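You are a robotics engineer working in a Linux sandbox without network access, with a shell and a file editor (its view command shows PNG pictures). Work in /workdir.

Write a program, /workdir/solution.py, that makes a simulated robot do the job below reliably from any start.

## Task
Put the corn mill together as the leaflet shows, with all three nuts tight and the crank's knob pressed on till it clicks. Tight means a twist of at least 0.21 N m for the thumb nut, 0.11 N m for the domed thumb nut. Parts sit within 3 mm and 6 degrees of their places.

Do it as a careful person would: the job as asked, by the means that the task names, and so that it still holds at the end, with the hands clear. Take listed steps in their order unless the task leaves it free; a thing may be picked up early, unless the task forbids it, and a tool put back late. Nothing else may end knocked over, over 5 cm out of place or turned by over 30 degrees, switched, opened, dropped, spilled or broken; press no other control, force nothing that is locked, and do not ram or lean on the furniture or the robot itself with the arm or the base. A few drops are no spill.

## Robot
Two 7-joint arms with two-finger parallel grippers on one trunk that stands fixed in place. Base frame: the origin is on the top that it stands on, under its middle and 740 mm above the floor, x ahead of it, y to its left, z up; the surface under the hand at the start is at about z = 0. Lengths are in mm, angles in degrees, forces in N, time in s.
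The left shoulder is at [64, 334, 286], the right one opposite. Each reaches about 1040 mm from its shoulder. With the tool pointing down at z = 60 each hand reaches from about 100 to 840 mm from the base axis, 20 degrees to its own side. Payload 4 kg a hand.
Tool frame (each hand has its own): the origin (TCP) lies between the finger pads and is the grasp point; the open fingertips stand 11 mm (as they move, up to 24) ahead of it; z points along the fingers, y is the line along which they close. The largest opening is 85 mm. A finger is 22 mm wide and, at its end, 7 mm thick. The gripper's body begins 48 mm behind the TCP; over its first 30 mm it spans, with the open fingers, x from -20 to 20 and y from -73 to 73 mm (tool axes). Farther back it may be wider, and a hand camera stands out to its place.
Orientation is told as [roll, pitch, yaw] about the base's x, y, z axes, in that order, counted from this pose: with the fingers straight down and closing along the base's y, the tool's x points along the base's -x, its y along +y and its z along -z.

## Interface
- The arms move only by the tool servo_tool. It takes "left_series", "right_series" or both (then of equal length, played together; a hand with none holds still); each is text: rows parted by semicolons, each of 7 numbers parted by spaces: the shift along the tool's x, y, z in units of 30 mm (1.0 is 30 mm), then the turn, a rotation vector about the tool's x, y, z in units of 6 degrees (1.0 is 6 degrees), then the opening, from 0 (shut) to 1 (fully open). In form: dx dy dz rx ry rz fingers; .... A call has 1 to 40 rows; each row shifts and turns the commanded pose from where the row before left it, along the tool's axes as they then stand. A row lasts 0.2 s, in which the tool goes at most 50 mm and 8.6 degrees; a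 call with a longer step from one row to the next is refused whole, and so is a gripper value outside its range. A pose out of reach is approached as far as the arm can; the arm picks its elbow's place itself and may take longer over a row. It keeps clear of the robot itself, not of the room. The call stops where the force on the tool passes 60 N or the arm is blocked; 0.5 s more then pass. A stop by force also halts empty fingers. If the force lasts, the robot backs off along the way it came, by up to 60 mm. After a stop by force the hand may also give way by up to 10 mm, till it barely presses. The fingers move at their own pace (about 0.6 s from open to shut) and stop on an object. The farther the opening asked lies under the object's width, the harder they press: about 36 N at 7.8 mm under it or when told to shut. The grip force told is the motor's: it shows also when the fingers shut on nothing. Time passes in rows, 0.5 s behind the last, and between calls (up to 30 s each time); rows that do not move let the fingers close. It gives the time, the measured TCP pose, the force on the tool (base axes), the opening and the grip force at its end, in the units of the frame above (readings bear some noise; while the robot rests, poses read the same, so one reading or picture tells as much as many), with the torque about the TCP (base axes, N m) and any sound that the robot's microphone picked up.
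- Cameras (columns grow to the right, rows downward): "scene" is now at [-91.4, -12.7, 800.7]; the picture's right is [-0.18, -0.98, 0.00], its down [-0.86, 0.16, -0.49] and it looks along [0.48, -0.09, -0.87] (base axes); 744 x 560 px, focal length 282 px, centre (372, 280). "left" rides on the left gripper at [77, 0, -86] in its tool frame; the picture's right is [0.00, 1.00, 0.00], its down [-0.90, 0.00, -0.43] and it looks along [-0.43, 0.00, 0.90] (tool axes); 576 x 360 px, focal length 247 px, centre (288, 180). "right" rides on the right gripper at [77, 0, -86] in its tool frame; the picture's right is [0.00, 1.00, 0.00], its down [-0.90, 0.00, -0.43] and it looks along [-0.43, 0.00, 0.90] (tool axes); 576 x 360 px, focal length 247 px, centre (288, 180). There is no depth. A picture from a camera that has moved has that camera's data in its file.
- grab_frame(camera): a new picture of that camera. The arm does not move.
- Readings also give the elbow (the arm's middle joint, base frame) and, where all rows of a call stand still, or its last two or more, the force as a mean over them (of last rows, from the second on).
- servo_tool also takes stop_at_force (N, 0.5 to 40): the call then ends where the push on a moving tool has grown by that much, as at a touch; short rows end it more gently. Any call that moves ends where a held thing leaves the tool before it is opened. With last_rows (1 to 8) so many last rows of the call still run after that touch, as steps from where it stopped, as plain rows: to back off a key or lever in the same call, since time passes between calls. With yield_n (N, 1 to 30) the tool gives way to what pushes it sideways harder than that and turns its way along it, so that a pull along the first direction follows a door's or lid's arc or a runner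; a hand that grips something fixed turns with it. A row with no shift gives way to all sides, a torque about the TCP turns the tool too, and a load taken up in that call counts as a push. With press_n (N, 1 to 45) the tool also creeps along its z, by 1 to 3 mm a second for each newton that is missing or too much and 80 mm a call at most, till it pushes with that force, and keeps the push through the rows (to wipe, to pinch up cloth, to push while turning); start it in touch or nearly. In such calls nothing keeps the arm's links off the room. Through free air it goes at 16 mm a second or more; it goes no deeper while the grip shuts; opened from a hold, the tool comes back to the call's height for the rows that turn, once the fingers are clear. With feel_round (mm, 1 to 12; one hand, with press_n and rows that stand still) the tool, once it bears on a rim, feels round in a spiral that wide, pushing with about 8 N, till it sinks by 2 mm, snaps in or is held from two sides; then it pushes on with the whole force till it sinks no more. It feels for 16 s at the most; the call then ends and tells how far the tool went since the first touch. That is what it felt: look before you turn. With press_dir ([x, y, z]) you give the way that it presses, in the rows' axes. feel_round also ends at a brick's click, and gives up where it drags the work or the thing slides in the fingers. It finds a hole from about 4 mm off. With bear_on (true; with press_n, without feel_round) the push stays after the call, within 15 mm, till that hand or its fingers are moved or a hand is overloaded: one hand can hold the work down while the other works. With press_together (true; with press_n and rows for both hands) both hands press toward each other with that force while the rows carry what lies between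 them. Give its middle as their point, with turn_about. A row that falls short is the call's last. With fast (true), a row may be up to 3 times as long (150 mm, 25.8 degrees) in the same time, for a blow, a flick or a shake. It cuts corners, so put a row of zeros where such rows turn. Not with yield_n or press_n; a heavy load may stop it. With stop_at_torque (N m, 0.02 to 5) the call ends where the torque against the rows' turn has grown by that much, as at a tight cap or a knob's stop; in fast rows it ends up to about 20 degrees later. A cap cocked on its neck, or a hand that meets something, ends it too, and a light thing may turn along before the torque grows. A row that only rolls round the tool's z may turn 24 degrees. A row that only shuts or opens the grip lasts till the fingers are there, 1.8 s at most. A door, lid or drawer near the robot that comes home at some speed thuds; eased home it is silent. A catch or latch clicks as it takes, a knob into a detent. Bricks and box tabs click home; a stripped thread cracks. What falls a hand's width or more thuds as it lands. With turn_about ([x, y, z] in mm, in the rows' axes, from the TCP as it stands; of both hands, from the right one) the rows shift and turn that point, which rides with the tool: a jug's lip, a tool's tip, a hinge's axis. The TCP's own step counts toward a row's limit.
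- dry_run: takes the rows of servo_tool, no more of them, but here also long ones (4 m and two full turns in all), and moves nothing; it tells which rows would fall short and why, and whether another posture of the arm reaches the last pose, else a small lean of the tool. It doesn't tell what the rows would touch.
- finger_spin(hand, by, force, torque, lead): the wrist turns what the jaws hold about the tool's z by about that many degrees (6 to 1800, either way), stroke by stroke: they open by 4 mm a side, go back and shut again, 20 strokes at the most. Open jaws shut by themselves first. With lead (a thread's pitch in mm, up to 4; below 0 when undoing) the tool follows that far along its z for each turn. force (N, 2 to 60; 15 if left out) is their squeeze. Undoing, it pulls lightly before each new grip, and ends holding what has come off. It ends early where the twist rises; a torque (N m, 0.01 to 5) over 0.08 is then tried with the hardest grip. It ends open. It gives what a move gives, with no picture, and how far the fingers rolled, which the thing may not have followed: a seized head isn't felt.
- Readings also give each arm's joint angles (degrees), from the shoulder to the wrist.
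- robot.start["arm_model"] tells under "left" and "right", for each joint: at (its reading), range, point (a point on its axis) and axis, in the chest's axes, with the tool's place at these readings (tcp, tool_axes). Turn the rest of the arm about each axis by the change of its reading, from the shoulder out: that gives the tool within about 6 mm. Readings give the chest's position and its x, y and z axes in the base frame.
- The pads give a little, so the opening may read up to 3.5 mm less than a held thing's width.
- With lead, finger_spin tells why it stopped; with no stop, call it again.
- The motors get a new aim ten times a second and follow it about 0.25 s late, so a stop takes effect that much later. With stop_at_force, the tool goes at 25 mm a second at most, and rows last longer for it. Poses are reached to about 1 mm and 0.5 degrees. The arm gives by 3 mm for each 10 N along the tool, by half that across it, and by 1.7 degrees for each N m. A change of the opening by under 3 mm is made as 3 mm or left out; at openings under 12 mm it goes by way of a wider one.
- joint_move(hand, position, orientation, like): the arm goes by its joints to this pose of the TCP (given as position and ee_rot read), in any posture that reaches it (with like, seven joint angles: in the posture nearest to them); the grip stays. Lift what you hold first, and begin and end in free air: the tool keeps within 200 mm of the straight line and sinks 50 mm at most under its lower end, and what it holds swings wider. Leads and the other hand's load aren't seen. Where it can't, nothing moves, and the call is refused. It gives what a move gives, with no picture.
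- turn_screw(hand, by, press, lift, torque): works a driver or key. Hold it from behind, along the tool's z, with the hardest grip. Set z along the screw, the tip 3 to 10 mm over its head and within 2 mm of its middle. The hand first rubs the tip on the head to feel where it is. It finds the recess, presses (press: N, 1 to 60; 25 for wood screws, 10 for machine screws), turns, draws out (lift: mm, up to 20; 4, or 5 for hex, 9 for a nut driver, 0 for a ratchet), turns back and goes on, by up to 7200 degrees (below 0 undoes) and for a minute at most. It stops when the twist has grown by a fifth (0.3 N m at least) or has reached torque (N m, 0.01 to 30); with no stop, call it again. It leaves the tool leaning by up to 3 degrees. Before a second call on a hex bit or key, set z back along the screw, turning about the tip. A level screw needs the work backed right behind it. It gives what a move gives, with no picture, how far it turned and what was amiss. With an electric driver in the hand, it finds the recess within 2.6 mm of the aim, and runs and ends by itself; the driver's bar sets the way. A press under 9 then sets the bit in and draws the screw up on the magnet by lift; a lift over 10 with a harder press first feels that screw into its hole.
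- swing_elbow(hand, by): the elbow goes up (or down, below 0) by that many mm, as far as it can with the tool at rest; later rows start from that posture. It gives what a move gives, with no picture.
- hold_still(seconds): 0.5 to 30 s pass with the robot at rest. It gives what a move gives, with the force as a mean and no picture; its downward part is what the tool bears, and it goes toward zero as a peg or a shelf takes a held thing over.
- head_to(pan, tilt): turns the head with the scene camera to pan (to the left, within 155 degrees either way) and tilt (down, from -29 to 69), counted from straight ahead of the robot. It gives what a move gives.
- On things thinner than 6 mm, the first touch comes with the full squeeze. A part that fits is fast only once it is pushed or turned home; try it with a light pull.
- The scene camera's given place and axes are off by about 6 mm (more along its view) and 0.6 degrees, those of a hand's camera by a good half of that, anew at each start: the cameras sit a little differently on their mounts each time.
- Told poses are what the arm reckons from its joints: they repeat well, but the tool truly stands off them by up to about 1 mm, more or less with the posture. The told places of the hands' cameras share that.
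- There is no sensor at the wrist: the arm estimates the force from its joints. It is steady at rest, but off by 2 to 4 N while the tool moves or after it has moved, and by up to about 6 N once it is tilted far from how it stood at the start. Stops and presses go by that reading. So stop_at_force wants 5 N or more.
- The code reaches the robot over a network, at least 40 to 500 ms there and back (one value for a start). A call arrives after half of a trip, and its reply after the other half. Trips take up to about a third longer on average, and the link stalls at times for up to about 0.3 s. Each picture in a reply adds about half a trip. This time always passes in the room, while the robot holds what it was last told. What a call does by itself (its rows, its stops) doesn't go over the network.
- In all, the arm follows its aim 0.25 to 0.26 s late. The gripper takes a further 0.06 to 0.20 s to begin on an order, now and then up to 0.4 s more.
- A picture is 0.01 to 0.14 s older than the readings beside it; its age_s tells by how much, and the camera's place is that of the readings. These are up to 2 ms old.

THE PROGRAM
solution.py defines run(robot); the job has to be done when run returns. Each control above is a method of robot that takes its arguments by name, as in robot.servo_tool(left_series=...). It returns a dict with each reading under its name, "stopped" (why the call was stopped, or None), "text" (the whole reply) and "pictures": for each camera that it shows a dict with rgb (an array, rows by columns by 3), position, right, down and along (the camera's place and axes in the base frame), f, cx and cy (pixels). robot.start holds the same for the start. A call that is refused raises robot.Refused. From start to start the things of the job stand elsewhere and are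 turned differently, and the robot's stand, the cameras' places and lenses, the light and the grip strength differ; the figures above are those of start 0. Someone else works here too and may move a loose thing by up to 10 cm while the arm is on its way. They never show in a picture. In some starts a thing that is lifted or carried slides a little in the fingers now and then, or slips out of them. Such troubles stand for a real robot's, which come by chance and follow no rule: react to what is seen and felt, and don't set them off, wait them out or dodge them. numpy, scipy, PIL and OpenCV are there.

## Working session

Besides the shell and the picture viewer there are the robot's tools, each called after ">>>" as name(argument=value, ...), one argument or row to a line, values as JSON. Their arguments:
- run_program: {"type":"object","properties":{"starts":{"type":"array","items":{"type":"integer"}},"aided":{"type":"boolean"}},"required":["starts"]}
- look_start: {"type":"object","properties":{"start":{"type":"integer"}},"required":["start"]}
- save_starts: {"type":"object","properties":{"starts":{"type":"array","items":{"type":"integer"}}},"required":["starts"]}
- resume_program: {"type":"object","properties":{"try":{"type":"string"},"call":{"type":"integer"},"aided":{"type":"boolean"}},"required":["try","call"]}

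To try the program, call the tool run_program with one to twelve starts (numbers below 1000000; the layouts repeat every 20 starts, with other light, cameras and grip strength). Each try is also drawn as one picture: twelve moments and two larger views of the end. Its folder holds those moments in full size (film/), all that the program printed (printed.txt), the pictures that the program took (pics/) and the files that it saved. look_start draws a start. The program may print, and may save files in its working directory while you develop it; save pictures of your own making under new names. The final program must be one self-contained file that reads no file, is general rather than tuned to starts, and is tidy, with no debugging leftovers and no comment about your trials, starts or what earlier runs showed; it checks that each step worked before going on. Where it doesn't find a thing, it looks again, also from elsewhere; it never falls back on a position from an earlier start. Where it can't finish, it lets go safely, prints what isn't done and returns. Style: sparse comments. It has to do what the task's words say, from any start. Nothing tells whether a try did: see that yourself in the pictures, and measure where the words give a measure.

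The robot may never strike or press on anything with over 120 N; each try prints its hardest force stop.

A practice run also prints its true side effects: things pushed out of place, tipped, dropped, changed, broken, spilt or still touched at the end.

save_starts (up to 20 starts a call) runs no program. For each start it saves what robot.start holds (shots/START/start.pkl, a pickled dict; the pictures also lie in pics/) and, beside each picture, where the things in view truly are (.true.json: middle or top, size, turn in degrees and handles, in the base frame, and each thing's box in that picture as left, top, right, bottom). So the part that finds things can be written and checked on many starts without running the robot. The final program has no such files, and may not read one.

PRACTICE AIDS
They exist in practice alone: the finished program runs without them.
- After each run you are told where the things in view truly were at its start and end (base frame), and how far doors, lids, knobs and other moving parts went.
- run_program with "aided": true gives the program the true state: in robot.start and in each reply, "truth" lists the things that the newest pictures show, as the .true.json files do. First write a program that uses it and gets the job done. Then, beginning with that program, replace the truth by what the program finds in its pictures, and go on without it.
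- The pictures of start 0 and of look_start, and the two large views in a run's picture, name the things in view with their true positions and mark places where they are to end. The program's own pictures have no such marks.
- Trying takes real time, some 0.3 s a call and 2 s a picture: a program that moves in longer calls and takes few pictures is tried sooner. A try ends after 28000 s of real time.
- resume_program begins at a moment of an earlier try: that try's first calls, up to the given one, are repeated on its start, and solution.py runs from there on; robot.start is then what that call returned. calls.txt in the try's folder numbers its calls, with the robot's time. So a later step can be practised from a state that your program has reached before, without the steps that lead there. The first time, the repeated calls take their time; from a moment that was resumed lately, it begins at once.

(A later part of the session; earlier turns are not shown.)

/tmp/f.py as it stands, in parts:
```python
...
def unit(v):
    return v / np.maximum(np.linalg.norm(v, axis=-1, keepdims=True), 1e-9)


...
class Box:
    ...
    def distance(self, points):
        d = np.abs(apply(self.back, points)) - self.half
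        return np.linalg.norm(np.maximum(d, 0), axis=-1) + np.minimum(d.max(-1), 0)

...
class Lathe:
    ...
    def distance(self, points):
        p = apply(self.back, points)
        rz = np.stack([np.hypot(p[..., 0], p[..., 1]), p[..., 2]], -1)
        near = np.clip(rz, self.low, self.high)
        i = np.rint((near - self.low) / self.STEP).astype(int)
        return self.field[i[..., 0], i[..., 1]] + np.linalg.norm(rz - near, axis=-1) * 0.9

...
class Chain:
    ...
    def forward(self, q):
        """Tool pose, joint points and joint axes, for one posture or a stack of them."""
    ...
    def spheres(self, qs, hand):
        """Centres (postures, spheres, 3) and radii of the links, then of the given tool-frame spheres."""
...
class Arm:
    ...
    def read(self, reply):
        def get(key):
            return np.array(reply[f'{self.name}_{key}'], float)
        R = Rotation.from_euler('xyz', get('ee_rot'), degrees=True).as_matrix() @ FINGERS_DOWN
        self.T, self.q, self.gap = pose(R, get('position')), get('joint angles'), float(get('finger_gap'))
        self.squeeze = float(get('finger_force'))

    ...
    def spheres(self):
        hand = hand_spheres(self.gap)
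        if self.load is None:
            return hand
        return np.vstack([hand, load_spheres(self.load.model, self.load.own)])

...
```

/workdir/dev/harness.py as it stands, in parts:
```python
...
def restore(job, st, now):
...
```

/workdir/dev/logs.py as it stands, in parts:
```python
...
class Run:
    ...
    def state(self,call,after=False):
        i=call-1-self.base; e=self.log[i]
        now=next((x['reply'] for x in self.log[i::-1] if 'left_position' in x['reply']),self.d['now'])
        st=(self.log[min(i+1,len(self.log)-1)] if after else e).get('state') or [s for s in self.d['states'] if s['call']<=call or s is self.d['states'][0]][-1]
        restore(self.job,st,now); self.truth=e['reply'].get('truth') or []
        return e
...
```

```bash
cd /workdir/runs; for s in 139 135 132 141 144; do echo ====== $s; grep "DROP\|TROUBLE\|COMPARE\|set aside\|drag\|DRAG\|reach for\|FAILED" 022_start$s/notes.txt | grep -v "on purpose" | awk -v s=$s '(s==139 && NR<14) || (s==135 && NR<42) || (s==132 && NR<24) || (s==141 && /bridge/) || (s==144 && /spindle/)' | cut -c1-200; done; grep -h "top thumb\|top domed" 022_start*/notes.txt | awk '{print $0}' | sed 's/.*top //' | cut -c1-60 | tr '\n' ';'; grep -c BUG 022_start*/notes.txt
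```

```text
====== 139
[57 224s] set aside hopper [224.98 246.82   0.  ] [0. 0. 1.]
[57 224s] reach for hopper right 0 3.92
[59 237s] TROUBLE the right arm has no free way
[59 237s] set aside hopper [224.98 246.82   0.  ] [0. 0. 1.]
[59 237s] reach for hopper right 0 8.27
[60 247s] TROUBLE the right arm has no free way
[60 247s] set aside hopper [224.98 246.82   0.  ] [0. 0. 1.]
[60 247s] reach for hopper left 30 12.56
[65 263s] TROUBLE the hopper is not where it was
[73 280s] COMPARE hopper found belief [101.81 173.46  28.15] [0. 0. 1.] truth [101.0, 173.0, 29.0] 0 122.0 [0.0, 57.0]
[73 280s] reach for drawer left 20 13.33
[85 302s] DROP drawer near 96.22 [380.41 400.6  123.84]
[94 323s] COMPARE drawer found belief [358.44 450.7   45.64] [-1.   -0.05  0.  ] truth [361.0, 453.0, 44.0] 90 17.0 [-6.0, 93.0]
====== 135
[48 143s] set aside ring burr [386.35 427.21   0.  ] [0. 0. 1.]
[48 143s] reach for ring burr left 15 11.39
[66 174s] reach for drawer left 20 12.21
[77 192s] DROP drawer near 178.24 [324.53 388.41 214.58]
[152 489s] COMPARE drawer lost belief [318.19 388.32 212.33] [-0.15  0.18  0.97] truth [273.0, 324.0, 38.0] 15 111.0 [-3.0, 78.0]
[152 489s] TROUBLE the drawer is not to be found
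[234 888s] COMPARE drawer lost belief [ -76.03 -478.9    65.05] [ 0. -1.  0.] truth [273.0, 324.0, 38.0] 15 111.0 [-3.0, 78.0]
[234 888s] drag drawer left [49.5 49.5  0. ]
[316 1265s] COMPARE drawer lost belief [269.46 311.92  45.72] [ 1.   -0.05  0.  ] truth [292.0, 342.0, 34.0] 17 105.0 [-5.0, 74.0]
[316 1265s] TROUBLE the drawer has got away
[316 1265s] drag drawer left [70.  0.  0.]
[331 1332s] COMPARE drawer found belief [332.83 345.71  21.8 ] [0. 0. 1.] truth [336.0, 345.0, 22.0] 0 103.0 [0.0, 44.0]
[331 1332s] reach for drawer left 20 10.07
[343 1382s] TROUBLE the drawer sits askew in the fingers
[362 1439s] COMPARE drawer found belief [562.21 428.08  21.8 ] [0. 0. 1.] truth [562.0, 427.0, 22.0] 0 0.0 [0.0, 44.0]
[362 1439s] reach for drawer left 20 15.91
[402 1556s] reach for ring burr left 0 3.61
[425 1602s] reach for spindle left 30 16.98
[446 1637s] reach for cone burr right 30 11.21
[458 1662s] DROP cone burr near 118.49 [376.76 203.58 140.15]
[541 1888s] COMPARE cone burr lost belief [380.95 200.32 138.58] [ 0.3  -0.23  0.92] truth [359.0, 241.0, 19.0] 145 -102.0 [-10.0, 47.0]
[541 1888s] TROUBLE the cone burr is not to be found
[632 2187s] COMPARE hopper found belief [372.   240.09  28.15] [0. 0. 1.] truth [371.0, 240.0, 29.0] 0 -156.0 [0.0, 57.0]
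[632 2187s] COMPARE sleeve found belief [467.5  240.39  38.25] [0. 0. 1.] truth [466.0, 240.0, 38.0] 0 -128.0 [0.0, 76.0]
[632 2187s] COMPARE cone burr lost belief [380.95 200.32 138.58] [ 0.3  -0.23  0.92] truth [359.0, 241.0, 19.0] 145 -102.0 [-10.0, 47.0]
[632 2187s] TROUBLE no grip suits the cone burr
[715 2555s] COMPARE hopper found belief [371.93 239.69  28.15] [0. 0. 1.] truth [371.0, 240.0, 29.0] 0 -156.0 [0.0, 57.0]
[715 2555s] COMPARE crank found belief [464.96 -88.32  16.  ] [0. 0. 1.] truth [464.0, -88.0, 16.0] 0 104.0 [0.0, 32.0]
[715 2555s] COMPARE sleeve found belief [574.71 248.54  38.25] [0. 0. 1.] truth [574.0, 248.0, 38.0] 0 -59.0 [0.0, 76.0]
[715 2555s] COMPARE sleeve found belief [467.39 240.34  38.25] [0. 0. 1.] truth [466.0, 240.0, 38.0] 0 -128.0 [0.0, 76.0]
[715 2555s] COMPARE cone burr lost belief [367.62 249.87  15.65] [-0.  0. -1.] truth [359.0, 241.0, 19.0] 145 -102.0 [-10.0, 47.0]
[715 2555s] TROUBLE the cone burr is not to be found
[715 2555s] TROUBLE the cone burr is not to be found
[715 2555s] TROUBLE the cone burr is not to be found
[715 2555s] TROUBLE the cone burr is not to be found
[715 2555s] TROUBLE the cone burr is not to be found
[715 2555s] TROUBLE the cone burr is not to be found
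[715 2555s] TROUBLE the cone burr is not to be found
[715 2555s] TROUBLE the cone burr is not to be found
[715 2555s] TROUBLE the cone burr is not to be found
[715 2555s] FAILED 3
====== 132
[34 102s] set aside cone burr [316.69  24.54   0.  ] [0. 0. 1.]
[34 102s] reach for cone burr left 0 12.34
[46 132s] DROP cone burr near 118.85 [335.26  86.86 140.79]
[60 168s] COMPARE cone burr found belief [354.8   76.67  16.15] [0. 0. 1.] truth [355.0, 77.0, 16.0] 0 49.0 [0.0, 32.0]
[60 168s] set aside thumb nut [250.69  24.65   0.  ] [0. 0. 1.]
[60 168s] reach for thumb nut right 30 17.34
[72 195s] TROUBLE the thumb nut slipped out of the fingers
[95 247s] COMPARE thumb nut found belief [ 277.5  -227.06   14.39] [-1.  0.  0.] truth [280.0, -228.0, 12.0] 39 -174.0 [-4.0, 28.0]
[95 247s] TROUBLE the way of the drawer cannot be cleared
[183 722s] COMPARE drawer lost belief [461.94 152.65  65.05] [ 0. -1.  0.] truth [137.0, 30.0, 22.0] 0 158.0 [0.0, 44.0]
[183 722s] TROUBLE the drawer is not to be found
[223 916s] COMPARE drawer found belief [137.42  23.42  21.8 ] [0. 0. 1.] truth [137.0, 30.0, 22.0] 0 158.0 [0.0, 44.0]
[223 916s] COMPARE hopper found belief [412.69  88.19  28.15] [0. 0. 1.] truth [412.0, 88.0, 29.0] 0 -91.0 [0.0, 57.0]
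[223 916s] COMPARE ring burr found belief [299.63 108.73  13.05] [0. 0. 1.] truth [299.0, 109.0, 13.0] 0 68.0 [0.0, 26.0]
[223 916s] COMPARE sleeve found belief [299.78 241.6   38.25] [0. 0. 1.] truth [299.0, 242.0, 38.0] 0 -76.0 [0.0, 76.0]
[223 916s] COMPARE sleeve found belief [490.65 177.13  38.25] [0. 0. 1.] truth [490.0, 178.0, 38.0] 0 -64.0 [0.0, 76.0]
[223 916s] COMPARE cone burr found belief [355.06  76.34  16.15] [0. 0. 1.] truth [355.0, 77.0, 16.0] 0 49.0 [0.0, 32.0]
[223 916s] TROUBLE the way of the drawer cannot be cleared
[234 996s] COMPARE drawer found belief [137.33  23.43  21.8 ] [0. 0. 1.] truth [137.0, 30.0, 22.0] 0 158.0 [0.0, 44.0]
[234 996s] TROUBLE the way of the drawer cannot be cleared
[292 1304s] COMPARE drawer found belief [137.26  24.59  21.8 ] [0. 0. 1.] truth [137.0, 30.0, 22.0] 0 158.0 [0.0, 44.0]
[292 1304s] TROUBLE the way of the drawer cannot be cleared
[304 1391s] COMPARE drawer found belief [137.11  23.55  21.8 ] [0. 0. 1.] truth [137.0, 30.0, 22.0] 0 158.0 [0.0, 44.0]
====== 141
[334 753s] reach for bridge right 0 1.62
[348 779s] DROP bridge carry 113.45 [ 426.87 -268.54  139.63]
[358 796s] COMPARE bridge found belief [ 349.71 -262.41    6.05] [0. 0. 1.] truth [389.0, -271.0, 6.0] 0 -10.0 [0.0, 12.0]
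[358 796s] reach for bridge left 0 1.51
[370 832s] DROP bridge carry 147.73 [ 393.8  -234.8   162.94]
[392 883s] COMPARE bridge found belief [ 394.73 -234.5    15.8 ] [0. 1. 0.] truth [398.0, -249.0, 6.0] 0 -30.0 [0.0, 12.0]
[392 883s] TROUBLE no grip suits the bridge
[400 917s] COMPARE bridge found belief [ 386.97 -236.17   15.8 ] [0. 1. 0.] truth [398.0, -249.0, 6.0] 0 -30.0 [0.0, 12.0]
[400 917s] TROUBLE no grip suits the bridge
[409 954s] COMPARE bridge found belief [ 399.25 -249.77   15.8 ] [0. 1. 0.] truth [398.0, -249.0, 6.0] 0 -30.0 [0.0, 12.0]
[409 954s] TROUBLE no grip suits the bridge
[418 992s] COMPARE bridge found belief [ 399.06 -249.47   15.8 ] [0. 1. 0.] truth [398.0, -249.0, 6.0] 0 -30.0 [0.0, 12.0]
[418 992s] drag bridge left [-26.79 -64.67   0.  ]
[435 1050s] COMPARE bridge found belief [ 377.52 -300.22    6.05] [0. 0. 1.] truth [379.0, -302.0, 6.0] 0 -34.0 [0.0, 12.0]
[435 1050s] reach for bridge right 15 7.37
====== 144
[160 458s] reach for spindle left 30 14.85
[172 481s] DROP spindle near 144.01 [515.89 295.54 215.79]
[186 512s] COMPARE spindle found belief [490.64 152.45   8.94] [-1.    0.   -0.04] truth [457.0, 240.0, 7.0] 92 -44.0 [-7.0, 22.0]
[186 512s] TROUBLE no grip suits the spindle
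[200 563s] COMPARE spindle found belief [458.71 239.27   8.94] [-1.    0.   -0.04] truth [457.0, 240.0, 7.0] 92 -44.0 [-7.0, 22.0]
[200 563s] FORCED DRAG spindle [457.17 238.62   6.94] [-1.    0.   -0.04]
[200 563s] drag spindle left [26.79 64.67  0.  ]
[216 617s] COMPARE spindle found belief [484.24 301.88   8.94] [-1.    0.   -0.04] truth [483.0, 303.0, 7.0] 92 -43.0 [-8.0, 22.0]
[216 617s] reach for spindle right 55 32.62
thumb nut [0.55 0.25 0.48] [-1.1 -0.5  9.7];domed nut [ 0.11 -0.15  0.18] [-1.8  2.3  8.7];thumb nut [-0.81  0.07  0.88] [-0.8 -2.6  8.7];thumb nut [-0.35  0.04  0.98] [-1.6 -2.2  9.1];domed nut [ 0.17  0.12 -0.22] [-6.5  3.3  8.9];thumb nut [-0.02  0.28  0.68] [-2.3 -1.8  9.3];thumb nut [-0.32 -0.01  0.38] [-1.5  4.7  9.3];domed nut [ 0.16 -0.56 -0.02] [-0.4  2.9  8.7];thumb nut [-0.32  0.    1.18] [-2.3  2.8 10.2];thumb nut [-0.16  0.02  0.18] [ 0.2 -1.6 10. ];domed nut [ 0.23  0.51 -0.22] [1.1 2.5 9.2];thumb nut [-0.01 -0.73  0.68] [-0.5 -0.2  8.8];thumb nut [-0.34  0.33  0.58] [-0.5 -1.8  9.2];domed nut [0.74 0.26 0.08] [-2.2  3.1  9. ];thumb nut [-0.86  0.49  0.38] [-1.4  3.6  9.7];thumb nut [-0.03 -0.2   0.98] [-2.8 -3.9  8.2];domed nut [ 0.37 -0.63 -0.22] [-0.8  2.5  8.8];thumb nut [ 0.15 -0.58  0.38] [0.8 0.3 9.3];thumb nut [ 0.27 -0.16  0.38] [-0.8 -1.3  9.9];domed nut [ 0.17  0.09 -0.12] [ 0.3 -1.   7.6];thumb nut [-0.04  0.5   0.68] [ 0.2 -1.2 10.5];thumb nut [-0.65  0.12  0.78] [0.1 0.4 8.8];domed nut [0.94 0.63 0.38] [ 0.9 -2.2  9.2];thumb nut [0.17 0.32 1.28] [-2.6 -1.7  9.2];thumb nut [-0.45 -0.15  0.28] [0.2 3.  7.9];domed nut [0.73 0.39 0.38] [-3.7 -0.8  8.2];thumb nut [-0.62  0.17  0.28] [-2.5  2.2  9.2];thumb nut [-0.01 -0.33  0.48] [-4.1  1.7  9.1];domed nut [-0.12  0.02 -0.22] [-3.6  1.3  8.9];thumb nut [0.37 0.28 0.58] [-1.2  0.7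  9.6];thumb nut [ 0.16 -0.06  0.48] [-2.5  0.3  9.7];domed nut [ 0.44 -0.55  0.18] [-0.7  0.   9.2];022_start132/notes.txt:0
022_start133/notes.txt:0
022_start134/notes.txt:0
022_start135/notes.txt:0
022_start136/notes.txt:0
022_start137/notes.txt:0
022_start138/notes.txt:0
022_start139/notes.txt:0
022_start140/notes.txt:0
022_start141/notes.txt:0
022_start144/notes.txt:0
022_start148/notes.txt:0
```

```bash
cd /workdir; python - <<'EOF'
import re
for f in('/tmp/dd0.txt','/tmp/dd1.txt'):
    for l in open(f):
        if 'FAILED' in l or 'BUG' in l:
            i=l.rfind('<DROP'); j=[m.start() for m in re.finditer('<TROUBLE (?!dropped)',l)]
            i=l.rfind('<DROP',0,j[0]) if j and l.rfind('<DROP',0,j[0])>0 else i
            k=l[i:]; last=re.findall('<TROUBLE [^>]*>',l)[-1]
            print(l[:8],re.sub(r'<TROUBLE dropped on purpose> ','',k)[:260],'...',last)
EOF
```

```text
22 254s  <DROP crank lift 72.0 [ 295. -181.   91.]> [(0, 193) [ 291. -172.] gap 133] <FORCED DRAG crank [ 291. -172.    7.] [ 0.  0. -1.]> <drag crank left> <crank yaw 0> <drag crank left> <drag crank right> <drag crank right> <drag crank right> <drag crank right> <dra ... <TROUBLE no grip suits the crank>
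32 723s  <DROP crank carry 116.0 [ 318. -381.  136.]> [(0, 193) [ 317. -384.] gap 15] <crank yaw 0> <drag crank right> <drag crank right> <drag crank right> <drag crank right> <drag crank right> <drag crank right> <TROUBLE no grip suits the crank> <crank yaw 0> <drag c ... <TROUBLE no grip suits the crank>
44 238s  <DROP bridge near 122.0 [ 308. -369.  158.]> [(90, 0) [ 312. -374.] gap 4] <TROUBLE no grip suits the bridge> <TROUBLE no grip suits the bridge> <TROUBLE no grip suits the bridge> <TROUBLE no grip suits the bridge> <TROUBLE no grip suits the bridge> <TROUBLE n ... <TROUBLE no grip suits the bridge>
46 912s  <DROP crank carry 140.0 [ 311. -105.  162.]> [(0, 193) [ 324. -104.] gap 33] <FORCED DRAG crank [ 324. -104.    7.] [ 0.  0. -1.]> <drag crank left> <crank yaw 0> <drag crank left> <drag crank right> <drag crank right> <drag crank right> <drag crank right> <dr ... <TROUBLE no grip suits the crank>
48 66s 2 <DROP spindle carry 171.0 [258. 453. 246.]> [(0, 92.1) [256. 476.] gap 2] <TROUBLE no grip suits the spindle> <TROUBLE no grip suits the spindle> <TROUBLE no grip suits the spindle> <TROUBLE no grip suits the spindle> <TROUBLE no grip suits the spindle> <TROUB ... <TROUBLE no grip suits the spindle>
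54 175s  <DROP bridge near 161.0 [ 541. -291.  187.]> [(90, 0) [ 539. -276.] gap 4] <drag bridge right> <TROUBLE no grip suits the bridge> <TROUBLE no grip suits the bridge> <TROUBLE no grip suits the bridge> <TROUBLE no grip suits the bridge> <TROUBLE no grip suits th ... <TROUBLE no grip suits the bridge>
58 582s  <DROP crank lift 41.0 [ 511. -201.   58.]> [(0, 193) [ 516. -200.] gap 23] <crank yaw 0> <drag crank left> <drag crank right> <drag crank left> <drag crank right> <drag crank right> <drag crank right> <TROUBLE no grip suits the crank> <crank yaw 0> <drag crank ... <TROUBLE no grip suits the crank>
60 153s  <DROP spindle carry 138.0 [259. 306. 213.]> [(0, 92.1) [271. 295.] gap 3] <TROUBLE no grip suits the spindle> <TROUBLE no grip suits the spindle> <TROUBLE no grip suits the spindle> <TROUBLE no grip suits the spindle> <TROUBLE no grip suits the spindle> <TROUB ... <TROUBLE no grip suits the spindle>
70 383s  <DROP crank near 157.0 [264.   8. 178.]> [(0, 0) [257.  -2.] gap 4] <crank yaw 0> <TROUBLE no grip suits the crank> <crank yaw 0> <TROUBLE no grip suits the crank> <crank yaw 0> <TROUBLE no grip suits the crank> <crank yaw 0> <TROUBLE no grip suits the crank>  ... <TROUBLE no grip suits the crank>
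78 86s 5 <DROP drawer near 172.0 [308. 162. 209.]> [(-4, 180) [321. 159.] gap 2] <TROUBLE no grip suits the drawer> <TROUBLE no grip suits the drawer> <TROUBLE no grip suits the drawer> <TROUBLE no grip suits the drawer> <TROUBLE no grip suits the drawer> <TROUBLE no g ... <TROUBLE no grip suits the drawer>
21 237s  <DROP crank near 175.0 [ 223. -524.  194.]> [(0, 193) [ 240. -514.] gap 37] <crank yaw 0> <drag crank right> <drag crank right> <drag crank right> <drag crank right> <drag crank right> <drag crank right> <TROUBLE no grip suits the crank> <crank yaw 0> <drag cr ... <TROUBLE no grip suits the crank>
23 329s  <DROP knob near 177.0 [522.  58. 201.]> [(0, 0) [518.  57.] gap 7] <TROUBLE no grip suits the knob> <TROUBLE no grip suits the knob> <TROUBLE no grip suits the knob> <TROUBLE no grip suits the knob> <TROUBLE no grip suits the knob> <TROUBLE no grip suits the k ... <TROUBLE no grip suits the knob>
25 305s  <DROP spindle lift 80.0 [226. 349. 151.]> [(0, 92.1) [246. 314.] gap 6] <TROUBLE no grip suits the spindle> <TROUBLE no grip suits the spindle> <TROUBLE no grip suits the spindle> <TROUBLE no grip suits the spindle> <TROUBLE no grip suits the spindle> <TROUBLE ... <TROUBLE no grip suits the spindle>
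29 1036s <DROP drawer lift 85.0 [223. 144. 127.]> [(-4, 180) [222. 132.] gap 64] <FORCED DRAG drawer [222. 132.  19.] [-0. -0. -1.]> <drag drawer left> <drag drawer left> <drag drawer left> <drag drawer left> <drag drawer left> <drag drawer left> <drag drawer left> <TR ... <TROUBLE no grip suits the drawer>
35 271s  <DROP bridge carry 120.0 [ 339. -133.  142.]> [(90, 0) [ 329. -119.] gap 29] <drag bridge left> <TROUBLE no grip suits the bridge> <TROUBLE no grip suits the bridge> <TROUBLE no grip suits the bridge> <TROUBLE no grip suits the bridge> <TROUBLE no grip suits t ... <TROUBLE no grip suits the bridge>
49 87s 5 <DROP bridge near 147.0 [ 320. -113.  171.]> [(90, 0) [ 336. -124.] gap 5] <drag bridge left> <drag bridge right> <TROUBLE no grip suits the bridge> <TROUBLE no grip suits the bridge> <TROUBLE no grip suits the bridge> <TROUBLE no grip suits the bridge> <TROUB ... <TROUBLE no grip suits the bridge>
51 155s  <DROP bridge carry 118.0 [ 454. -299.  132.]> [(90, 0) [ 452. -305.] gap 6] <drag bridge right> <drag bridge left> <drag bridge right> <drag bridge right> <drag bridge right> <drag bridge right> <TROUBLE no grip suits the bridge> <TROUBLE no grip suits the bri ... <TROUBLE no grip suits the bridge>
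63 135s  <DROP spindle carry 138.0 [444. 436. 213.]> [(0, 92.1) [438. 428.] gap 1] <TROUBLE no grip suits the spindle> <TROUBLE no grip suits the spindle> <TROUBLE no grip suits the spindle> <TROUBLE no grip suits the spindle> <TROUBLE no grip suits the spindle> <TROUB ... <TROUBLE no grip suits the spindle>
67 613s  <DROP drawer lift 82.0 [ -33. -201.  112.]> [(-4, 180) [ -46. -198.] gap 65] <FORCED DRAG drawer [ -46. -198.   19.] [-0. -0. -1.]> <drag drawer right> <drag drawer right> <drag drawer right> <drag drawer right> <drag drawer right> <drag drawer right> <drag dr ... <TROUBLE no grip suits the drawer>
75 452s  <DROP crank near 101.0 [ 367. -121.  132.]> [(0, 193) [ 343. -104.] gap 25] <crank yaw 180> <drag crank left> <drag crank left> <drag crank right> <drag crank right> <drag crank right> <drag crank right> <TROUBLE no grip suits the crank> <crank yaw 180> <drag  ... <TROUBLE no grip suits the crank>
```

```bash
cd /workdir; export OMP_NUM_THREADS=1 OPENBLAS_NUM_THREADS=1; cat dev/logs.py | head -60; cat > /tmp/c.py <<'EOF'
import pickle,numpy as np
np.set_printoptions(precision=0,suppress=True,linewidth=170)
f=open('/workdir/runs/022_start133/calls.pkl','rb'); i=0
while True:
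    e=pickle.load(f); i+=1
    if 1514<=i<=1522:
        r=e['reply']; print(i,e['tool'],{k:(np.array(v) if isinstance(v,list) else str(v)[:20]) for k,v in e['args'].items()},'\n   L',np.array(r.get('left_joint angles',0)),np.array(r.get('left_position',0)),np.array(r.get('left_contact_force',0)),'R',np.array(r.get('right_position',0)),r.get('time'),e['state']['floor'],[n for n,T,b,l in e['state']['things'] if l])
    if i==1520: pickle.dump(e,open('/tmp/e1520.pkl','wb'))
    if i==1522: break
EOF
python /tmp/c.py; sed -n 1,102p src/d_kin.py | grep -n "def \|radii" | head -30
```

```text
exec(open('/workdir/dev/data.py').read())
exec(open('/workdir/dev/harness.py').read()); BASE=0
import os
def load_calls(dir,d):
    if 'log' in d: return d['log']
    log=[]
    with open(dir+'/calls.pkl','rb') as f:
        while True:
            try: log.append(pickle.load(f))
            except (EOFError,pickle.UnpicklingError): return log
class Run:
    def __init__(self,name):
        self.dir=sorted(glob.glob(f'/workdir/runs/{name}*'))[0]
        self.d=pickle.load(open(self.dir+'/log.pkl','rb')); self.log=load_calls(self.dir,self.d)
        self.base=self.d['state']['call'] if self.d.get('state') else 0
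        r=Fake(); r.start=self.d['start']; self.job=Job(r); self.room=self.job.room
    def looks(self): return [i+1+self.base for i,e in enumerate(self.log) if e['tool']=='grab_frame']
    def state(self,call,after=False):
        i=call-1-self.base; e=self.log[i]
        now=next((x['reply'] for x in self.log[i::-1] if 'left_position' in x['reply']),self.d['now'])
        st=(self.log[min(i+1,len(self.log)-1)] if after else e).get('state') or [s for s in self.d['states'] if s['call']<=call or s is self.d['states'][0]][-1]
        restore(self.job,st,now); self.truth=e['reply'].get('truth') or []
        return e
    def at(self,call,after=False):
        """restores the state before the given grab_frame call (or after its fits); gives its view"""
        e=self.state(call,after)
        name=e['args']['camera']; arm={a.name:a for a in self.job.arms}.get(name)
        p=e['reply']['pictures'][name]
        if p['rgb'].ndim<3: p=dict(p,rgb=cv2.imdecode(p['rgb'],1))
        return self.room.view(p,arm)
    def thing(self,name,k=0): return [t for t in self.room.inventory if t.name==name][k]
1514 joint_move {'hand': 'right', 'position': array([ 307., -478.,  151.]), 'orientation': array([ -7., -28.,  72.]), 'like': array([-58.,  19.,   2., 126., -34.,  53., -25.])} 
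   L [  91.    5.   -4.  102.    8.   74. -104.] [ 73.  -1. 304.] [-3.  1. -1.] R [ 306. -477.  151.] 4052.9 100.0 ['knob']
1515 joint_move {'hand': 'right', 'position': array([ 368., -498.,  141.]), 'orientation': array([   0.,  -33., -145.]), 'like': array([ -9.,  35.,  -0., 103.,  24.,  69.,  30.])} 
   L [  91.    5.   -4.  102.    8.   74. -104.] [ 73.  -1. 304.] [-3.  1. -1.] R [ 369. -498.  142.] 4056.5 100.0 ['knob']
1516 grab_frame {'camera': 'right'} 
   L 0 0 0 R 0 None 100.0 ['knob']
1517 joint_move {'hand': 'right', 'position': array([ 309., -458.,  152.]), 'orientation': array([ -4., -23., 169.]), 'like': array([-26.,  26.,   0., 110.,   2.,  67.,  13.])} 
   L [  91.    5.   -4.  102.    8.   74. -104.] [ 73.  -1. 304.] [-3.  1. -1.] R [ 309. -458.  152.] 4059.3 100.0 ['knob']
1518 joint_move {'hand': 'right', 'position': array([ 289., -536.,  141.]), 'orientation': array([  0., -33.,   8.]), 'like': array([-75.,  16.,  -0., 141., -64.,  37., -40.])} 
   L [  91.    5.   -4.  102.    8.   74. -104.] [ 73.  -1. 304.] [-3.  1. -1.] R [ 289. -537.  141.] 4063.3 100.0 ['knob']
1519 grab_frame {'camera': 'right'} 
   L 0 0 0 R 0 None 100.0 ['knob']
1520 joint_move {'hand': 'left', 'position': array([476., 161., 138.]), 'orientation': array([  -0.,  -33., -167.]), 'like': array([ 13.,  50.,   0.,  70., -13.,  90., -22.])} 
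   L [ 19.  45.   0.  72. -11.  89. -27.] [468. 132. 166.] [-14. -18.   6.] R [ 289. -536.  141.] 4079.0 100.0 []
1521 servo_tool {'left_series': '-0.07071 -0.00750 -0', 'stop_at_force': '20'} 
   L [ 16.  43.   0.  66. -12.  97. -26.] [476. 145. 216.] [-6. -2.  1.] R [ 289. -536.  141.] 4081.8 100.0 []
1522 joint_move {'hand': 'left', 'position': array([ 331., -106.,  322.]), 'orientation': array([  0.,  27., 180.]), 'like': array([ 73.,  21.,   0.,  84.,  28.,  69., -82.])} 
   L [ 73.  21.  -0.  84.  28.  69. -82.] [ 331. -106.  322.] [-3.  1. -1.] R [ 289. -536.  141.] 4085.6 100.0 []
5:def fingertip(gap):
10:def beads(a, b, radius, count):
14:def hand_spheres(gap):
35:    def __init__(self, model, chest):
46:    def forward(self, q):
59:    def refine(self, T, q):
72:    def posture(self, T):
89:    def slack(self, q):
93:    def spheres(self, qs, hand):
94:        """Centres (postures, spheres, 3) and radii of the links, then of the given tool-frame spheres."""
96:        centres, radii = [], []
100:                radii.append(radius)
102:        return np.concatenate([np.stack(centres, 1), in_hand], 1), np.r_[radii, hand[:, 3]]
```

```bash
cd /workdir/runs; grep "DROP\|TROUBLE\|COMPARE\|set aside\|drag\|DRAG\|reach for\|FAILED" 022_start139/notes.txt | grep -v "on purpose" | sed -n 14,34p | cut -c1-170; grep -A3 "set aside drawer" 022_start139/notes.txt | head -12 | cut -c1-170; echo; grep "DROP\|COMPARE thumb\|COMPARE knob" 022_start133/notes.txt | head -12 | cut -c1-190
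```

```text
[94 323s] FORCED DRAG drawer [359.85 453.06  43.22] [-1.   -0.05  0.  ]
[94 323s] drag drawer left [-49.5 -49.5   0. ]
[109 390s] COMPARE drawer found belief [310.34 404.54  45.64] [-1.   -0.05  0.  ] truth [313.0, 407.0, 44.0] 90 17.0 [-6.0, 93.0]
[109 390s] AFTER DRAG [311.75 406.88  43.22] [-1.   -0.05  0.  ]
[109 390s] set aside drawer [268.52 356.85  65.4 ] [ 0. -1.  0.]
[109 390s] reach for drawer left 40 64.25
[156 570s] COMPARE drawer found belief [267.04 335.06  65.05] [ 0. -1.  0.] truth [267.0, 334.0, 66.0] 90 -180.0 [0.0, 131.0]
[156 570s] reach for drawer right -20 46.29
[164 622s] TROUBLE the right arm was stopped: stopped in row 19 (right hand): the force on the tool changed by as much as was asked; the commanded pose now lies on the ro
[165 626s] reach for drawer right -20 50.1
[172 634s] TROUBLE the right arm was stopped: stopped in row 19 (right hand): the force on the tool changed by as much as was asked; the commanded pose now lies on the ro
[173 638s] reach for drawer right -20 54.06
[180 646s] TROUBLE the right arm was stopped: stopped in row 19 (right hand): the force on the tool changed by as much as was asked; the commanded pose now lies on the ro
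[181 650s] reach for drawer right -20 58.12
[188 658s] TROUBLE the right arm was stopped: stopped in row 19 (right hand): the force on the tool changed by as much as was asked; the commanded pose now lies on the ro
[189 662s] reach for drawer right 20 65.47
[196 678s] TROUBLE the right arm was stopped: stopped in row 10 (right hand): the force on the tool changed by as much as was asked; the commanded pose now lies on the ro
[197 682s] reach for drawer right 20 69.42
[204 689s] TROUBLE the right arm was stopped: stopped in row 10 (right hand): the force on the tool changed by as much as was asked; the commanded pose now lies on the ro
[205 691s] set aside drawer [268.52 334.7    0.  ] [0. 0. 1.]
[205 691s] reach for drawer left -40 27.15
[109 390s] set aside drawer [268.52 356.85  65.4 ] [ 0. -1.  0.]
[109 390s] reach for drawer left 40 64.25
[112 429s] confirm drawer 0.61 0.98 [0.21 0.38 0.  ] -0.0
[114 430s] confirm drawer 0.58 0.95 [-0.49 -0.08  0.  ] 0.0
--
[205 691s] set aside drawer [268.52 334.7    0.  ] [0. 0. 1.]
[205 691s] reach for drawer left -40 27.15
[210 708s] confirm drawer 0.63 1.0 [0.61 1.35 0.  ] -0.0
[212 709s] confirm drawer 0.6 1.0 [-0.23 -0.38  0.  ] -0.0
--
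[215 715s] set aside drawer [268.52 334.7    0.  ] [0. 0. 1.]
[215 715s] reach for drawer left -40 31.67

[224 482s] DROP bridge lift 82.9 [ 454.38 -446.99  103.41]
[375 921s] DROP thumb nut near 137.04 [ 242.84 -349.25  145.09]
[463 1161s] COMPARE thumb nut lost belief [ 645.94 -354.79   14.39] [-1.  0.  0.] truth [393.0, -192.0, 170.0] 0 39.0 [162.0, 177.0]
[512 1286s] COMPARE thumb nut lost belief [ 645.94 -354.79   14.39] [-1.  0.  0.] truth [393.0, -192.0, 170.0] 0 39.0 [162.0, 177.0]
[602 1524s] COMPARE thumb nut lost belief [322.05 469.05  14.39] [-1.  0.  0.] truth [393.0, -192.0, 170.0] 0 39.0 [162.0, 177.0]
[683 1732s] COMPARE thumb nut lost belief [ 351.05 -499.65   14.39] [-1.  0.  0.] truth [230.0, -371.0, 8.0] 0 2.0 [0.0, 15.0]
[749 1907s] COMPARE thumb nut lost belief [ 330.82 -531.88   14.39] [-1.  0.  0.] truth [230.0, -371.0, 8.0] 0 2.0 [0.0, 15.0]
[843 2175s] COMPARE thumb nut found belief [ 230.27 -370.31    7.4 ] [0. 0. 1.] truth [230.0, -371.0, 8.0] 0 2.0 [0.0, 15.0]
[876 2253s] DROP thumb nut carry 103.88 [319.83 120.81 113.88]
[949 2448s] COMPARE knob found belief [693.44 476.02  16.26] [-0.99  0.    0.12] truth [323.0, -531.0, 23.0] 152 -109.0 [-6.0, 51.0]
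[949 2448s] COMPARE thumb nut found belief [383.27  78.06   6.9 ] [-0.  0. -1.] truth [384.0, 78.0, 8.0] 180 -40.0 [0.0, 15.0]
[969 2531s] COMPARE thumb nut found belief [385.16 146.97   6.9 ] [-0.  0. -1.] truth [386.0, 147.0, 8.0] 180 -38.0 [0.0, 15.0]
```

```bash
cd /workdir; export OMP_NUM_THREADS=1 OPENBLAS_NUM_THREADS=1; cat > /tmp/c.py <<'EOF'
exec(open('/workdir/dev/logs.py').read())
np.set_printoptions(precision=0,suppress=True,linewidth=170)
r=Run('022_start133'); last=None
for i,e in enumerate(r.log):
    for t in e['reply'].get('truth') or []:
        if t['name']=='corn mill case':
            c=np.r_[t['centre'],t['yaw']]
            if last is not None and abs(c-last[1]).max()>2: print('moved between',last[0],i+1,last[1],c); span=last[0],i+1
            last=i+1,c
for c in range(span[0]-30,span[1]+1):
    e=r.log[c-1]
    if e['tool']!='joint_move': continue
    r.state(c-1); q0={a.name:a.q.copy() for a in r.job.arms}
    restore(r.job,e['state'],{}); arm=[a for a in r.job.arms if a.name==e['args']['hand']][0]
    q1=np.array(e['args']['like']); qs=np.linspace(q0[arm.name],q1,40); rep=e['reply']
    cs,rad=arm.chain.spheres(qs,arm.spheres())
    d=min((t.distance(cs)-rad).min() for t in r.room.things if t.root is r.job.case)
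    P=arm.chain.forward(qs)[0][:,:3,3]; u=unit(P[-1]-P[0]); dev=np.linalg.norm(np.cross(P-P[0],u),axis=1).max()
    print(c,arm.name,q0[arm.name],q1,'off',np.abs(np.array(rep[arm.name+'_joint angles'])-q1).max().round(),P[0],P[-1],'mill %.0f dev %.0f'%(d,dev),rep['time'],np.array(rep[arm.name+'_contact_force']),rep.get('heard'))
EOF
time python /tmp/c.py
```

```text
moved between 1453 1454 [ 419. -108.   88. -107.] [ 430.   87.   88. -157.]
moved between 1519 1520 [ 430.   87.   88. -157.] [ 442.   96.  105. -157.]
moved between 1520 1521 [ 442.   96.  105. -157.] [ 430.   90.   88. -158.]
1490 right [-48. -13.  -1. 133.   1.  28.  -1.] [ -6.  32.  -0. 107.  27.  66.  33.] off 0.0 [ 294. -579.  273.] [ 362. -491.  141.] mill 147 dev 4 3999.8 [ 3.  1. -1.] None
1492 right [ -6.  33.  -0. 107.  27.  66.  32.] [-24.  25.  -0. 112.   6.  66.  15.] off 1.0 [ 363. -491.  141.] [ 296. -464.  151.] mill 146 dev 7 4002.4 [ 1. -1.  0.] None
1493 right [-23.  25.   0. 112.   6.  66.  15.] [-76.  18.  -0. 137. -56.  41. -40.] off 3.0 [ 296. -463.  151.] [ 289. -541.  141.] mill 177 dev 18 4006.3 [2. 0. 2.] None
1495 right [-73.  18.   3. 137. -56.  42. -39.] [-56.  17.   3. 129. -32.  52. -25.] off 0.0 [ 289. -541.  141.] [ 295. -464.  151.] mill 243 dev 9 4009.5 [ 2. -2. -0.] None
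1496 right [-56.  17.   2. 129. -32.  52. -25.] [ -4.  30.  -0. 112.  30.  62.  34.] off 0.0 [ 295. -464.  152.] [ 357. -487.  141.] mill 131 dev 28 4013.3 [2. 1. 1.] None
1498 right [ -4.  30.  -0. 112.  30.  62.  34.] [-22.  24.  -0. 115.  10.  64.  17.] off 1.0 [ 357. -487.  141.] [ 287. -469.  151.] mill 132 dev 7 4015.9 [1. 0. 1.] None
1499 right [-22.  24.   0. 115.   9.  64.  17.] [-75.  20.  -0. 132. -50.  45. -40.] off 3.0 [ 288. -469.  151.] [ 290. -545.  141.] mill 183 dev 20 4019.6 [ 3. -0.  2.] None
1501 left [  -2.  -22.   -1.  100.   -0.  102. -119.] [  16.    6.    0.  101.    7.   74. -103.] off 5.0 [210. 329. 432.] [395. 273. 304.] mill 265 dev 20 4029.0 [-5. -0. -0.] None
1503 left [  11.    6.   -5.  101.    8.   74. -104.] [  94.    5.    0.  102.    7.   74. -103.] off 4.0 [395. 274. 304.] [ 73.  -1. 304.] mill 152 dev 75 4033.3 [-3.  1. -1.] None
1505 right [-73.  20.   3. 132. -50.  46. -40.] [-22.   7.  -0. 102.   0.  39.  -1.] off 2.0 [ 291. -545.  142.] [ 532. -524.  339.] mill 271 dev 32 4036.7 [ 3. -1.  1.] None
1507 right [-24.   7.  -2. 102.   1.  39.  -1.] [40. 25. -0. 78.  0. 46. -0.] off 2.0 [ 532. -524.  340.] [555.  86. 339.] mill 177 dev 91 4040.3 [ 4. -1.  1.] None
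1509 right [39. 25. -2. 77.  2. 46. -2.] [ -6.  32.  -0. 107.  27.  66.  33.] off 1.0 [556.  87. 339.] [ 362. -492.  141.] mill 70 dev 108 4043.3 [ 0.  0. -0.] None
1511 right [ -6.  32.   1. 108.  27.  65.  33.] [-23.  25.   1. 113.   6.  65.  15.] off 0.0 [ 362. -492.  142.] [ 295. -465.  152.] mill 147 dev 7 4045.9 [1. 0. 1.] None
1512 right [-23.  25.   1. 113.   6.  65.  15.] [-76.  18.  -0. 136. -56.  41. -40.] off 3.0 [ 295. -465.  151.] [ 289. -541.  141.] mill 179 dev 18 4049.8 [ 3. -1.  2.] None
1514 right [-74.  18.   3. 136. -56.  42. -39.] [-58.  19.   2. 126. -34.  53. -25.] off 2.0 [ 289. -542.  141.] [ 307. -478.  151.] mill 248 dev 7 4052.9 [ 3. -1. -0.] None
1515 right [-59.  20.   0. 126. -34.  53. -26.] [ -9.  35.  -0. 103.  24.  69.  30.] off 0.0 [ 306. -478.  151.] [ 368. -498.  141.] mill 168 dev 27 4056.5 [ 2. -0.  0.] None
1517 right [ -9.  35.   0. 102.  24.  70.  31.] [-26.  26.   0. 110.   2.  67.  13.] off 1.0 [ 369. -497.  142.] [ 309. -458.  152.] mill 168 dev 8 4059.3 [ 1. -0. -0.] None
1518 right [-25.  26.   1. 110.   1.  67.  14.] [-75.  16.  -0. 141. -64.  37. -40.] off 1.0 [ 309. -458.  152.] [ 289. -536.  141.] mill 174 dev 18 4063.3 [ 4. -1.  1.] None
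1520 left [  91.    5.   -4.  102.    8.   74. -104.] [ 13.  50.   0.  70. -13.  90. -22.] off 6.0 [ 73.  -0. 304.] [476. 161. 138.] mill 22 dev 78 4079.0 [-14. -18.   6.] None
real	0m1.799s
user	0m1.495s
sys	0m0.211s
```

```bash
cd /workdir; export OMP_NUM_THREADS=1 OPENBLAS_NUM_THREADS=1; sed -i 's/span=last\[0\],i+1/span=globals().get("span") or (last[0],i+1)/; s/span\[0\]-30/span[0]-8/' /tmp/c.py; cat >> /tmp/c.py <<'EOF'
print(r.log[1453]['reply']['text'][-600:]); print(r.log[1453]['args'])
EOF
python /tmp/c.py; grep -n "^\[14[45][0-9] " runs/022_start133/notes.txt | cut -c1-260; cat src/d_kin.py | sed -n 1,102p
```

```text
moved between 1453 1454 [ 419. -108.   88. -107.] [ 430.   87.   88. -157.]
moved between 1519 1520 [ 430.   87.   88. -157.] [ 442.   96.  105. -157.]
moved between 1520 1521 [ 442.   96.  105. -157.] [ 430.   90.   88. -158.]
1445 left [  36.    8.   22.  109.    6.   95. -164.] [  36.    5.    0.   85.    0.   90. -161.] off 6.0 [244. 315. 301.] [345. 125. 395.] mill 236 dev 24 3855.5 [-5.  0. -0.] None
1446 left [  41.    5.    6.   85.   -0.   90. -160.] [  78.   63.   20.   44.  -29.   44. -161.] off 1.0 [345. 124. 395.] [ 303. -478.  138.] mill 57 dev 98 3858.8 [-4.  2.  0.] None
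1448 left [  78.   63.   19.   44.  -28.   44. -161.] [   0.  -22.    0.  100.    0.  102. -120.] off 2.0 [ 302. -479.  138.] [210. 329. 432.] mill 52 dev 252 3863.8 [-2. -0. -0.] None
1449 right [-30.  16.  -1.  98.   1.  34.  -1.] [-31.  42.  -0.  86.   5.  84.   7.] off 1.0 [ 555. -611.  302.] [ 358. -538.  141.] mill 241 dev 37 3867.0 [ 0.  0. -2.] None
1451 right [-30.  42.   1.  86.   5.  84.   7.] [-60. -22.   0. 100.   0. 102.   7.] off 3.0 [ 358. -538.  141.] [ 136. -459.  432.] mill 241 dev 64 3871.2 [2. 0. 1.] None
1452 left [  -2.  -22.   -1.  100.   -0.  102. -119.] [  79.   63.   20.   44.  -27.   43. -165.] off 1.0 [210. 329. 431.] [ 302. -478.  138.] mill 51 dev 256 3876.1 [-4.  1. -0.] None
1454 left [  79.   63.   20.   44.  -26.   44. -166.] [   0.  -22.    0.  100.    0.  102. -120.] off 2.0 [ 301. -478.  137.] [210. 329. 432.] mill 51 dev 254 3885.4 [-1.  1. -1.] None
orque: [0.26, -0.25, -0.02]
left_finger_gap: 85.0
left_finger_force: 0.2
left_joint angles: [-2.4, -22.0, -1.3, 100.1, -0.4, 102.0, -118.7]
left_elbow: [-98.1, 329.0, 676.0]
right_position: [136.8, -459.5, 431.8]
right_ee_rot: [0.1, -0.1, 127.4]
right_contact_force: [2.4, -0.8, 0.0]
right_wrist_torque: [-0.04, 0.38, -0.17]
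right_finger_gap: 85.3
right_finger_force: 0.0
right_joint angles: [-57.4, -21.9, 1.1, 100.0, 0.5, 102.0, 5.8]
right_elbow: [-29.0, -201.1, 676.0]
chest position: [-0.0, -0.0, 285.7]
chest axes: [[1.0, 0.0, 0.0], [0.0, 1.0, 0.0], [0.0, 0.0, 1.0]]
head pan, tilt: [-1.8, 62.1]
{'hand': 'left', 'position': [209.88028497130713, 328.58517058450326, 431.7049404545139], 'orientation': [-0.006998035654157213, 0.002629440740875063, -60.00235026866877], 'like': [0.0, -22.0, 0.0, 100.0, 0.0, 102.0, -120.0]}
671:[1444 3853s] swept 67 4 5.5
672:[1456 3889s] still lost ['knob']


# ---------------------------------------------------------------- the arm's shape

def fingertip(gap):
    """How far the fingertips stand ahead of the TCP at this opening."""
    return math.sqrt(57.5 ** 2 - (gap / 2 - 5.7) ** 2) - 33.0


def beads(a, b, radius, count):
    return [[*p, radius] for p in np.linspace(a, b, count)]


def hand_spheres(gap):
    """The gripper as spheres (x, y, z, radius) in the tool frame."""
    y, tip, share = gap / 2, fingertip(gap), gap / FULL_GAP
    spheres = []
    for s in (-1, 1):
        for x in (-7.5, 0, 7.5):
            spheres += beads((x, s * (y + 3.7), tip - 3.7), (x, s * (y + 3.7), tip - 34), 3.9, 6)
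            spheres += beads((x, s * (y + 10), tip - 10), (x, s * (y + 10), tip - 34), 4.5, 4)
        for x in (-9, 9):
            spheres += beads((x, s * (y + 20), tip - 47), (x, s * (55 + 9 * share), -63 - 22 * share), 10, 6)
            spheres += beads((x, s * (y + 9), tip - 43), (x, s * 13, -76), 10, 5)
        spheres += [[0, s * 28, -78, 22], [77, s * 8, -95, 20]]
        spheres += beads((60, s * 10, -165), (60, s * 32, -165), 24, 2)
    spheres += [[0, 0, -68, 21], [50, 0, -112, 10]] + beads((0, 0, -118), (0, 0, -178), 43, 3)
    return np.array(spheres)


class Chain:
    """Kinematics of one arm, from the model that the robot tells."""
    LINKS = ((1, 2, 2, 62), (2, 3, 3, 58), (3, 3, 1, 68), (3, 4, 4, 52), (4, 5, 2, 50), (5, 6, 3, 48))

    def __init__(self, model, chest):
        self.zero, self.limits = np.array(model['at']), np.array(model['range'])
        self.points, self.axes = np.array(model['point']) + chest, unit(np.array(model['axis']))
        self.cross = [np.cross(a, -np.eye(3)) for a in self.axes]
        self.tool = pose(Rotation.from_matrix(np.array(model['tool_axes']).T).as_matrix(),
                         np.array(model['tcp']) + chest)
        T, points, axes = self.forward(np.zeros(7))
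        self.shoulder = np.array([*points[0, :2], points[1, 2]])
        self.upper, self.fore, self.hand = np.diff([points[1, 2], points[3, 2], points[5, 2], T[2, 3]])
        self.signs = np.sign(axes.sum(1))

    def forward(self, q):
        """Tool pose, joint points and joint axes, for one posture or a stack of them."""
        a = np.radians(np.asarray(q) - self.zero)[..., None, None]
        R, t = np.eye(3), np.zeros(3)
        points, axes = np.empty((2, *a.shape[:-2], 3))
        for i, K in enumerate(self.cross):
            points[..., i, :], axes[..., i, :] = R @ self.points[i] + t, R @ self.axes[i]
            R = R @ (np.eye(3) + np.sin(a[..., i, :, :]) * K + (1 - np.cos(a[..., i, :, :])) * (K @ K))
            t = points[..., i, :] - R @ self.points[i]
        T = np.zeros((*a.shape[:-3], 4, 4))
        T[..., :3, :3], T[..., :3, 3], T[..., 3, 3] = R @ self.tool[:3, :3], R @ self.tool[:3, 3] + t, 1
        return T, points, axes

    def refine(self, T, q):
        """The posture near q that reaches T with the third joint unchanged."""
        q, free = np.array(q, float), [0, 1, 3, 4, 5, 6]
        for _ in range(20):
            now, points, axes = self.forward(q)
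            error = np.r_[T[:3, 3] - now[:3, 3], 300 * np.radians(rotvec(T @ inverse(now)))]
            if np.linalg.norm(error) < 0.3:
                return q
            J = np.vstack([np.cross(axes, now[:3, 3] - points).T, 300 * axes.T])[:, free]
            step = np.degrees(np.linalg.solve(J.T @ J + 25 * np.eye(6), J.T @ error))
            q[free] += step * min(1, 25 / np.abs(step).max())
        return None

    def posture(self, T):
        """The elbow-up posture for a tool pose, or None."""
        reach = T[:3, 3] - self.hand * T[:3, 2] - self.shoulder
        d, u, f = np.linalg.norm(reach), self.upper, self.fore
        if not 240 < d < u + f - 2:
            return None
        bend = math.degrees(math.acos((d * d - u * u - f * f) / (2 * u * f)))
        lean = angle_between(reach, Z) - math.degrees(math.acos((u * u + d * d - f * f) / (2 * u * d)))
        q = np.array([heading(reach), lean, 0, bend, 0, 0, 0]) * self.signs
        W = self.forward(q)[0][:3, :3].T @ T[:3, :3]
        q[4:] = np.array([heading(-W[:, 2]), angle_between(W[:, 2], Z), -heading(W[2])]) * self.signs[4:]
        q = self.refine(T, q)
        if q is not None and abs(q[6]) > self.limits[6, 1] - 15:  # the elbow swings out to relieve the wrist
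            swung = [self.refine(T, q + [0, 0, by, 0, 0, 0, 0]) for by in (-20, 20)]
            q = max([q] + [other for other in swung if other is not None], key=self.slack)
        return q if q is not None and self.slack(q) > 0 else None

    def slack(self, q):
        """Degrees left to the nearest joint limit, less a reserve."""
        return np.minimum(q - self.limits[:, 0], self.limits[:, 1] - q).min() - 2.0

    def spheres(self, qs, hand):
        """Centres (postures, spheres, 3) and radii of the links, then of the given tool-frame spheres."""
        T, points, _ = self.forward(np.atleast_2d(qs))
        centres, radii = [], []
        for a, b, count, radius in self.LINKS:
            for t in np.arange(count) / count:
                centres.append(points[:, a] * (1 - t) + points[:, b] * t)
                radii.append(radius)
        in_hand = np.einsum('nij,sj->nsi', T[:, :3, :3], hand[:, :3]) + T[:, None, :3, 3]
        return np.concatenate([np.stack(centres, 1), in_hand], 1), np.r_[radii, hand[:, 3]]
```

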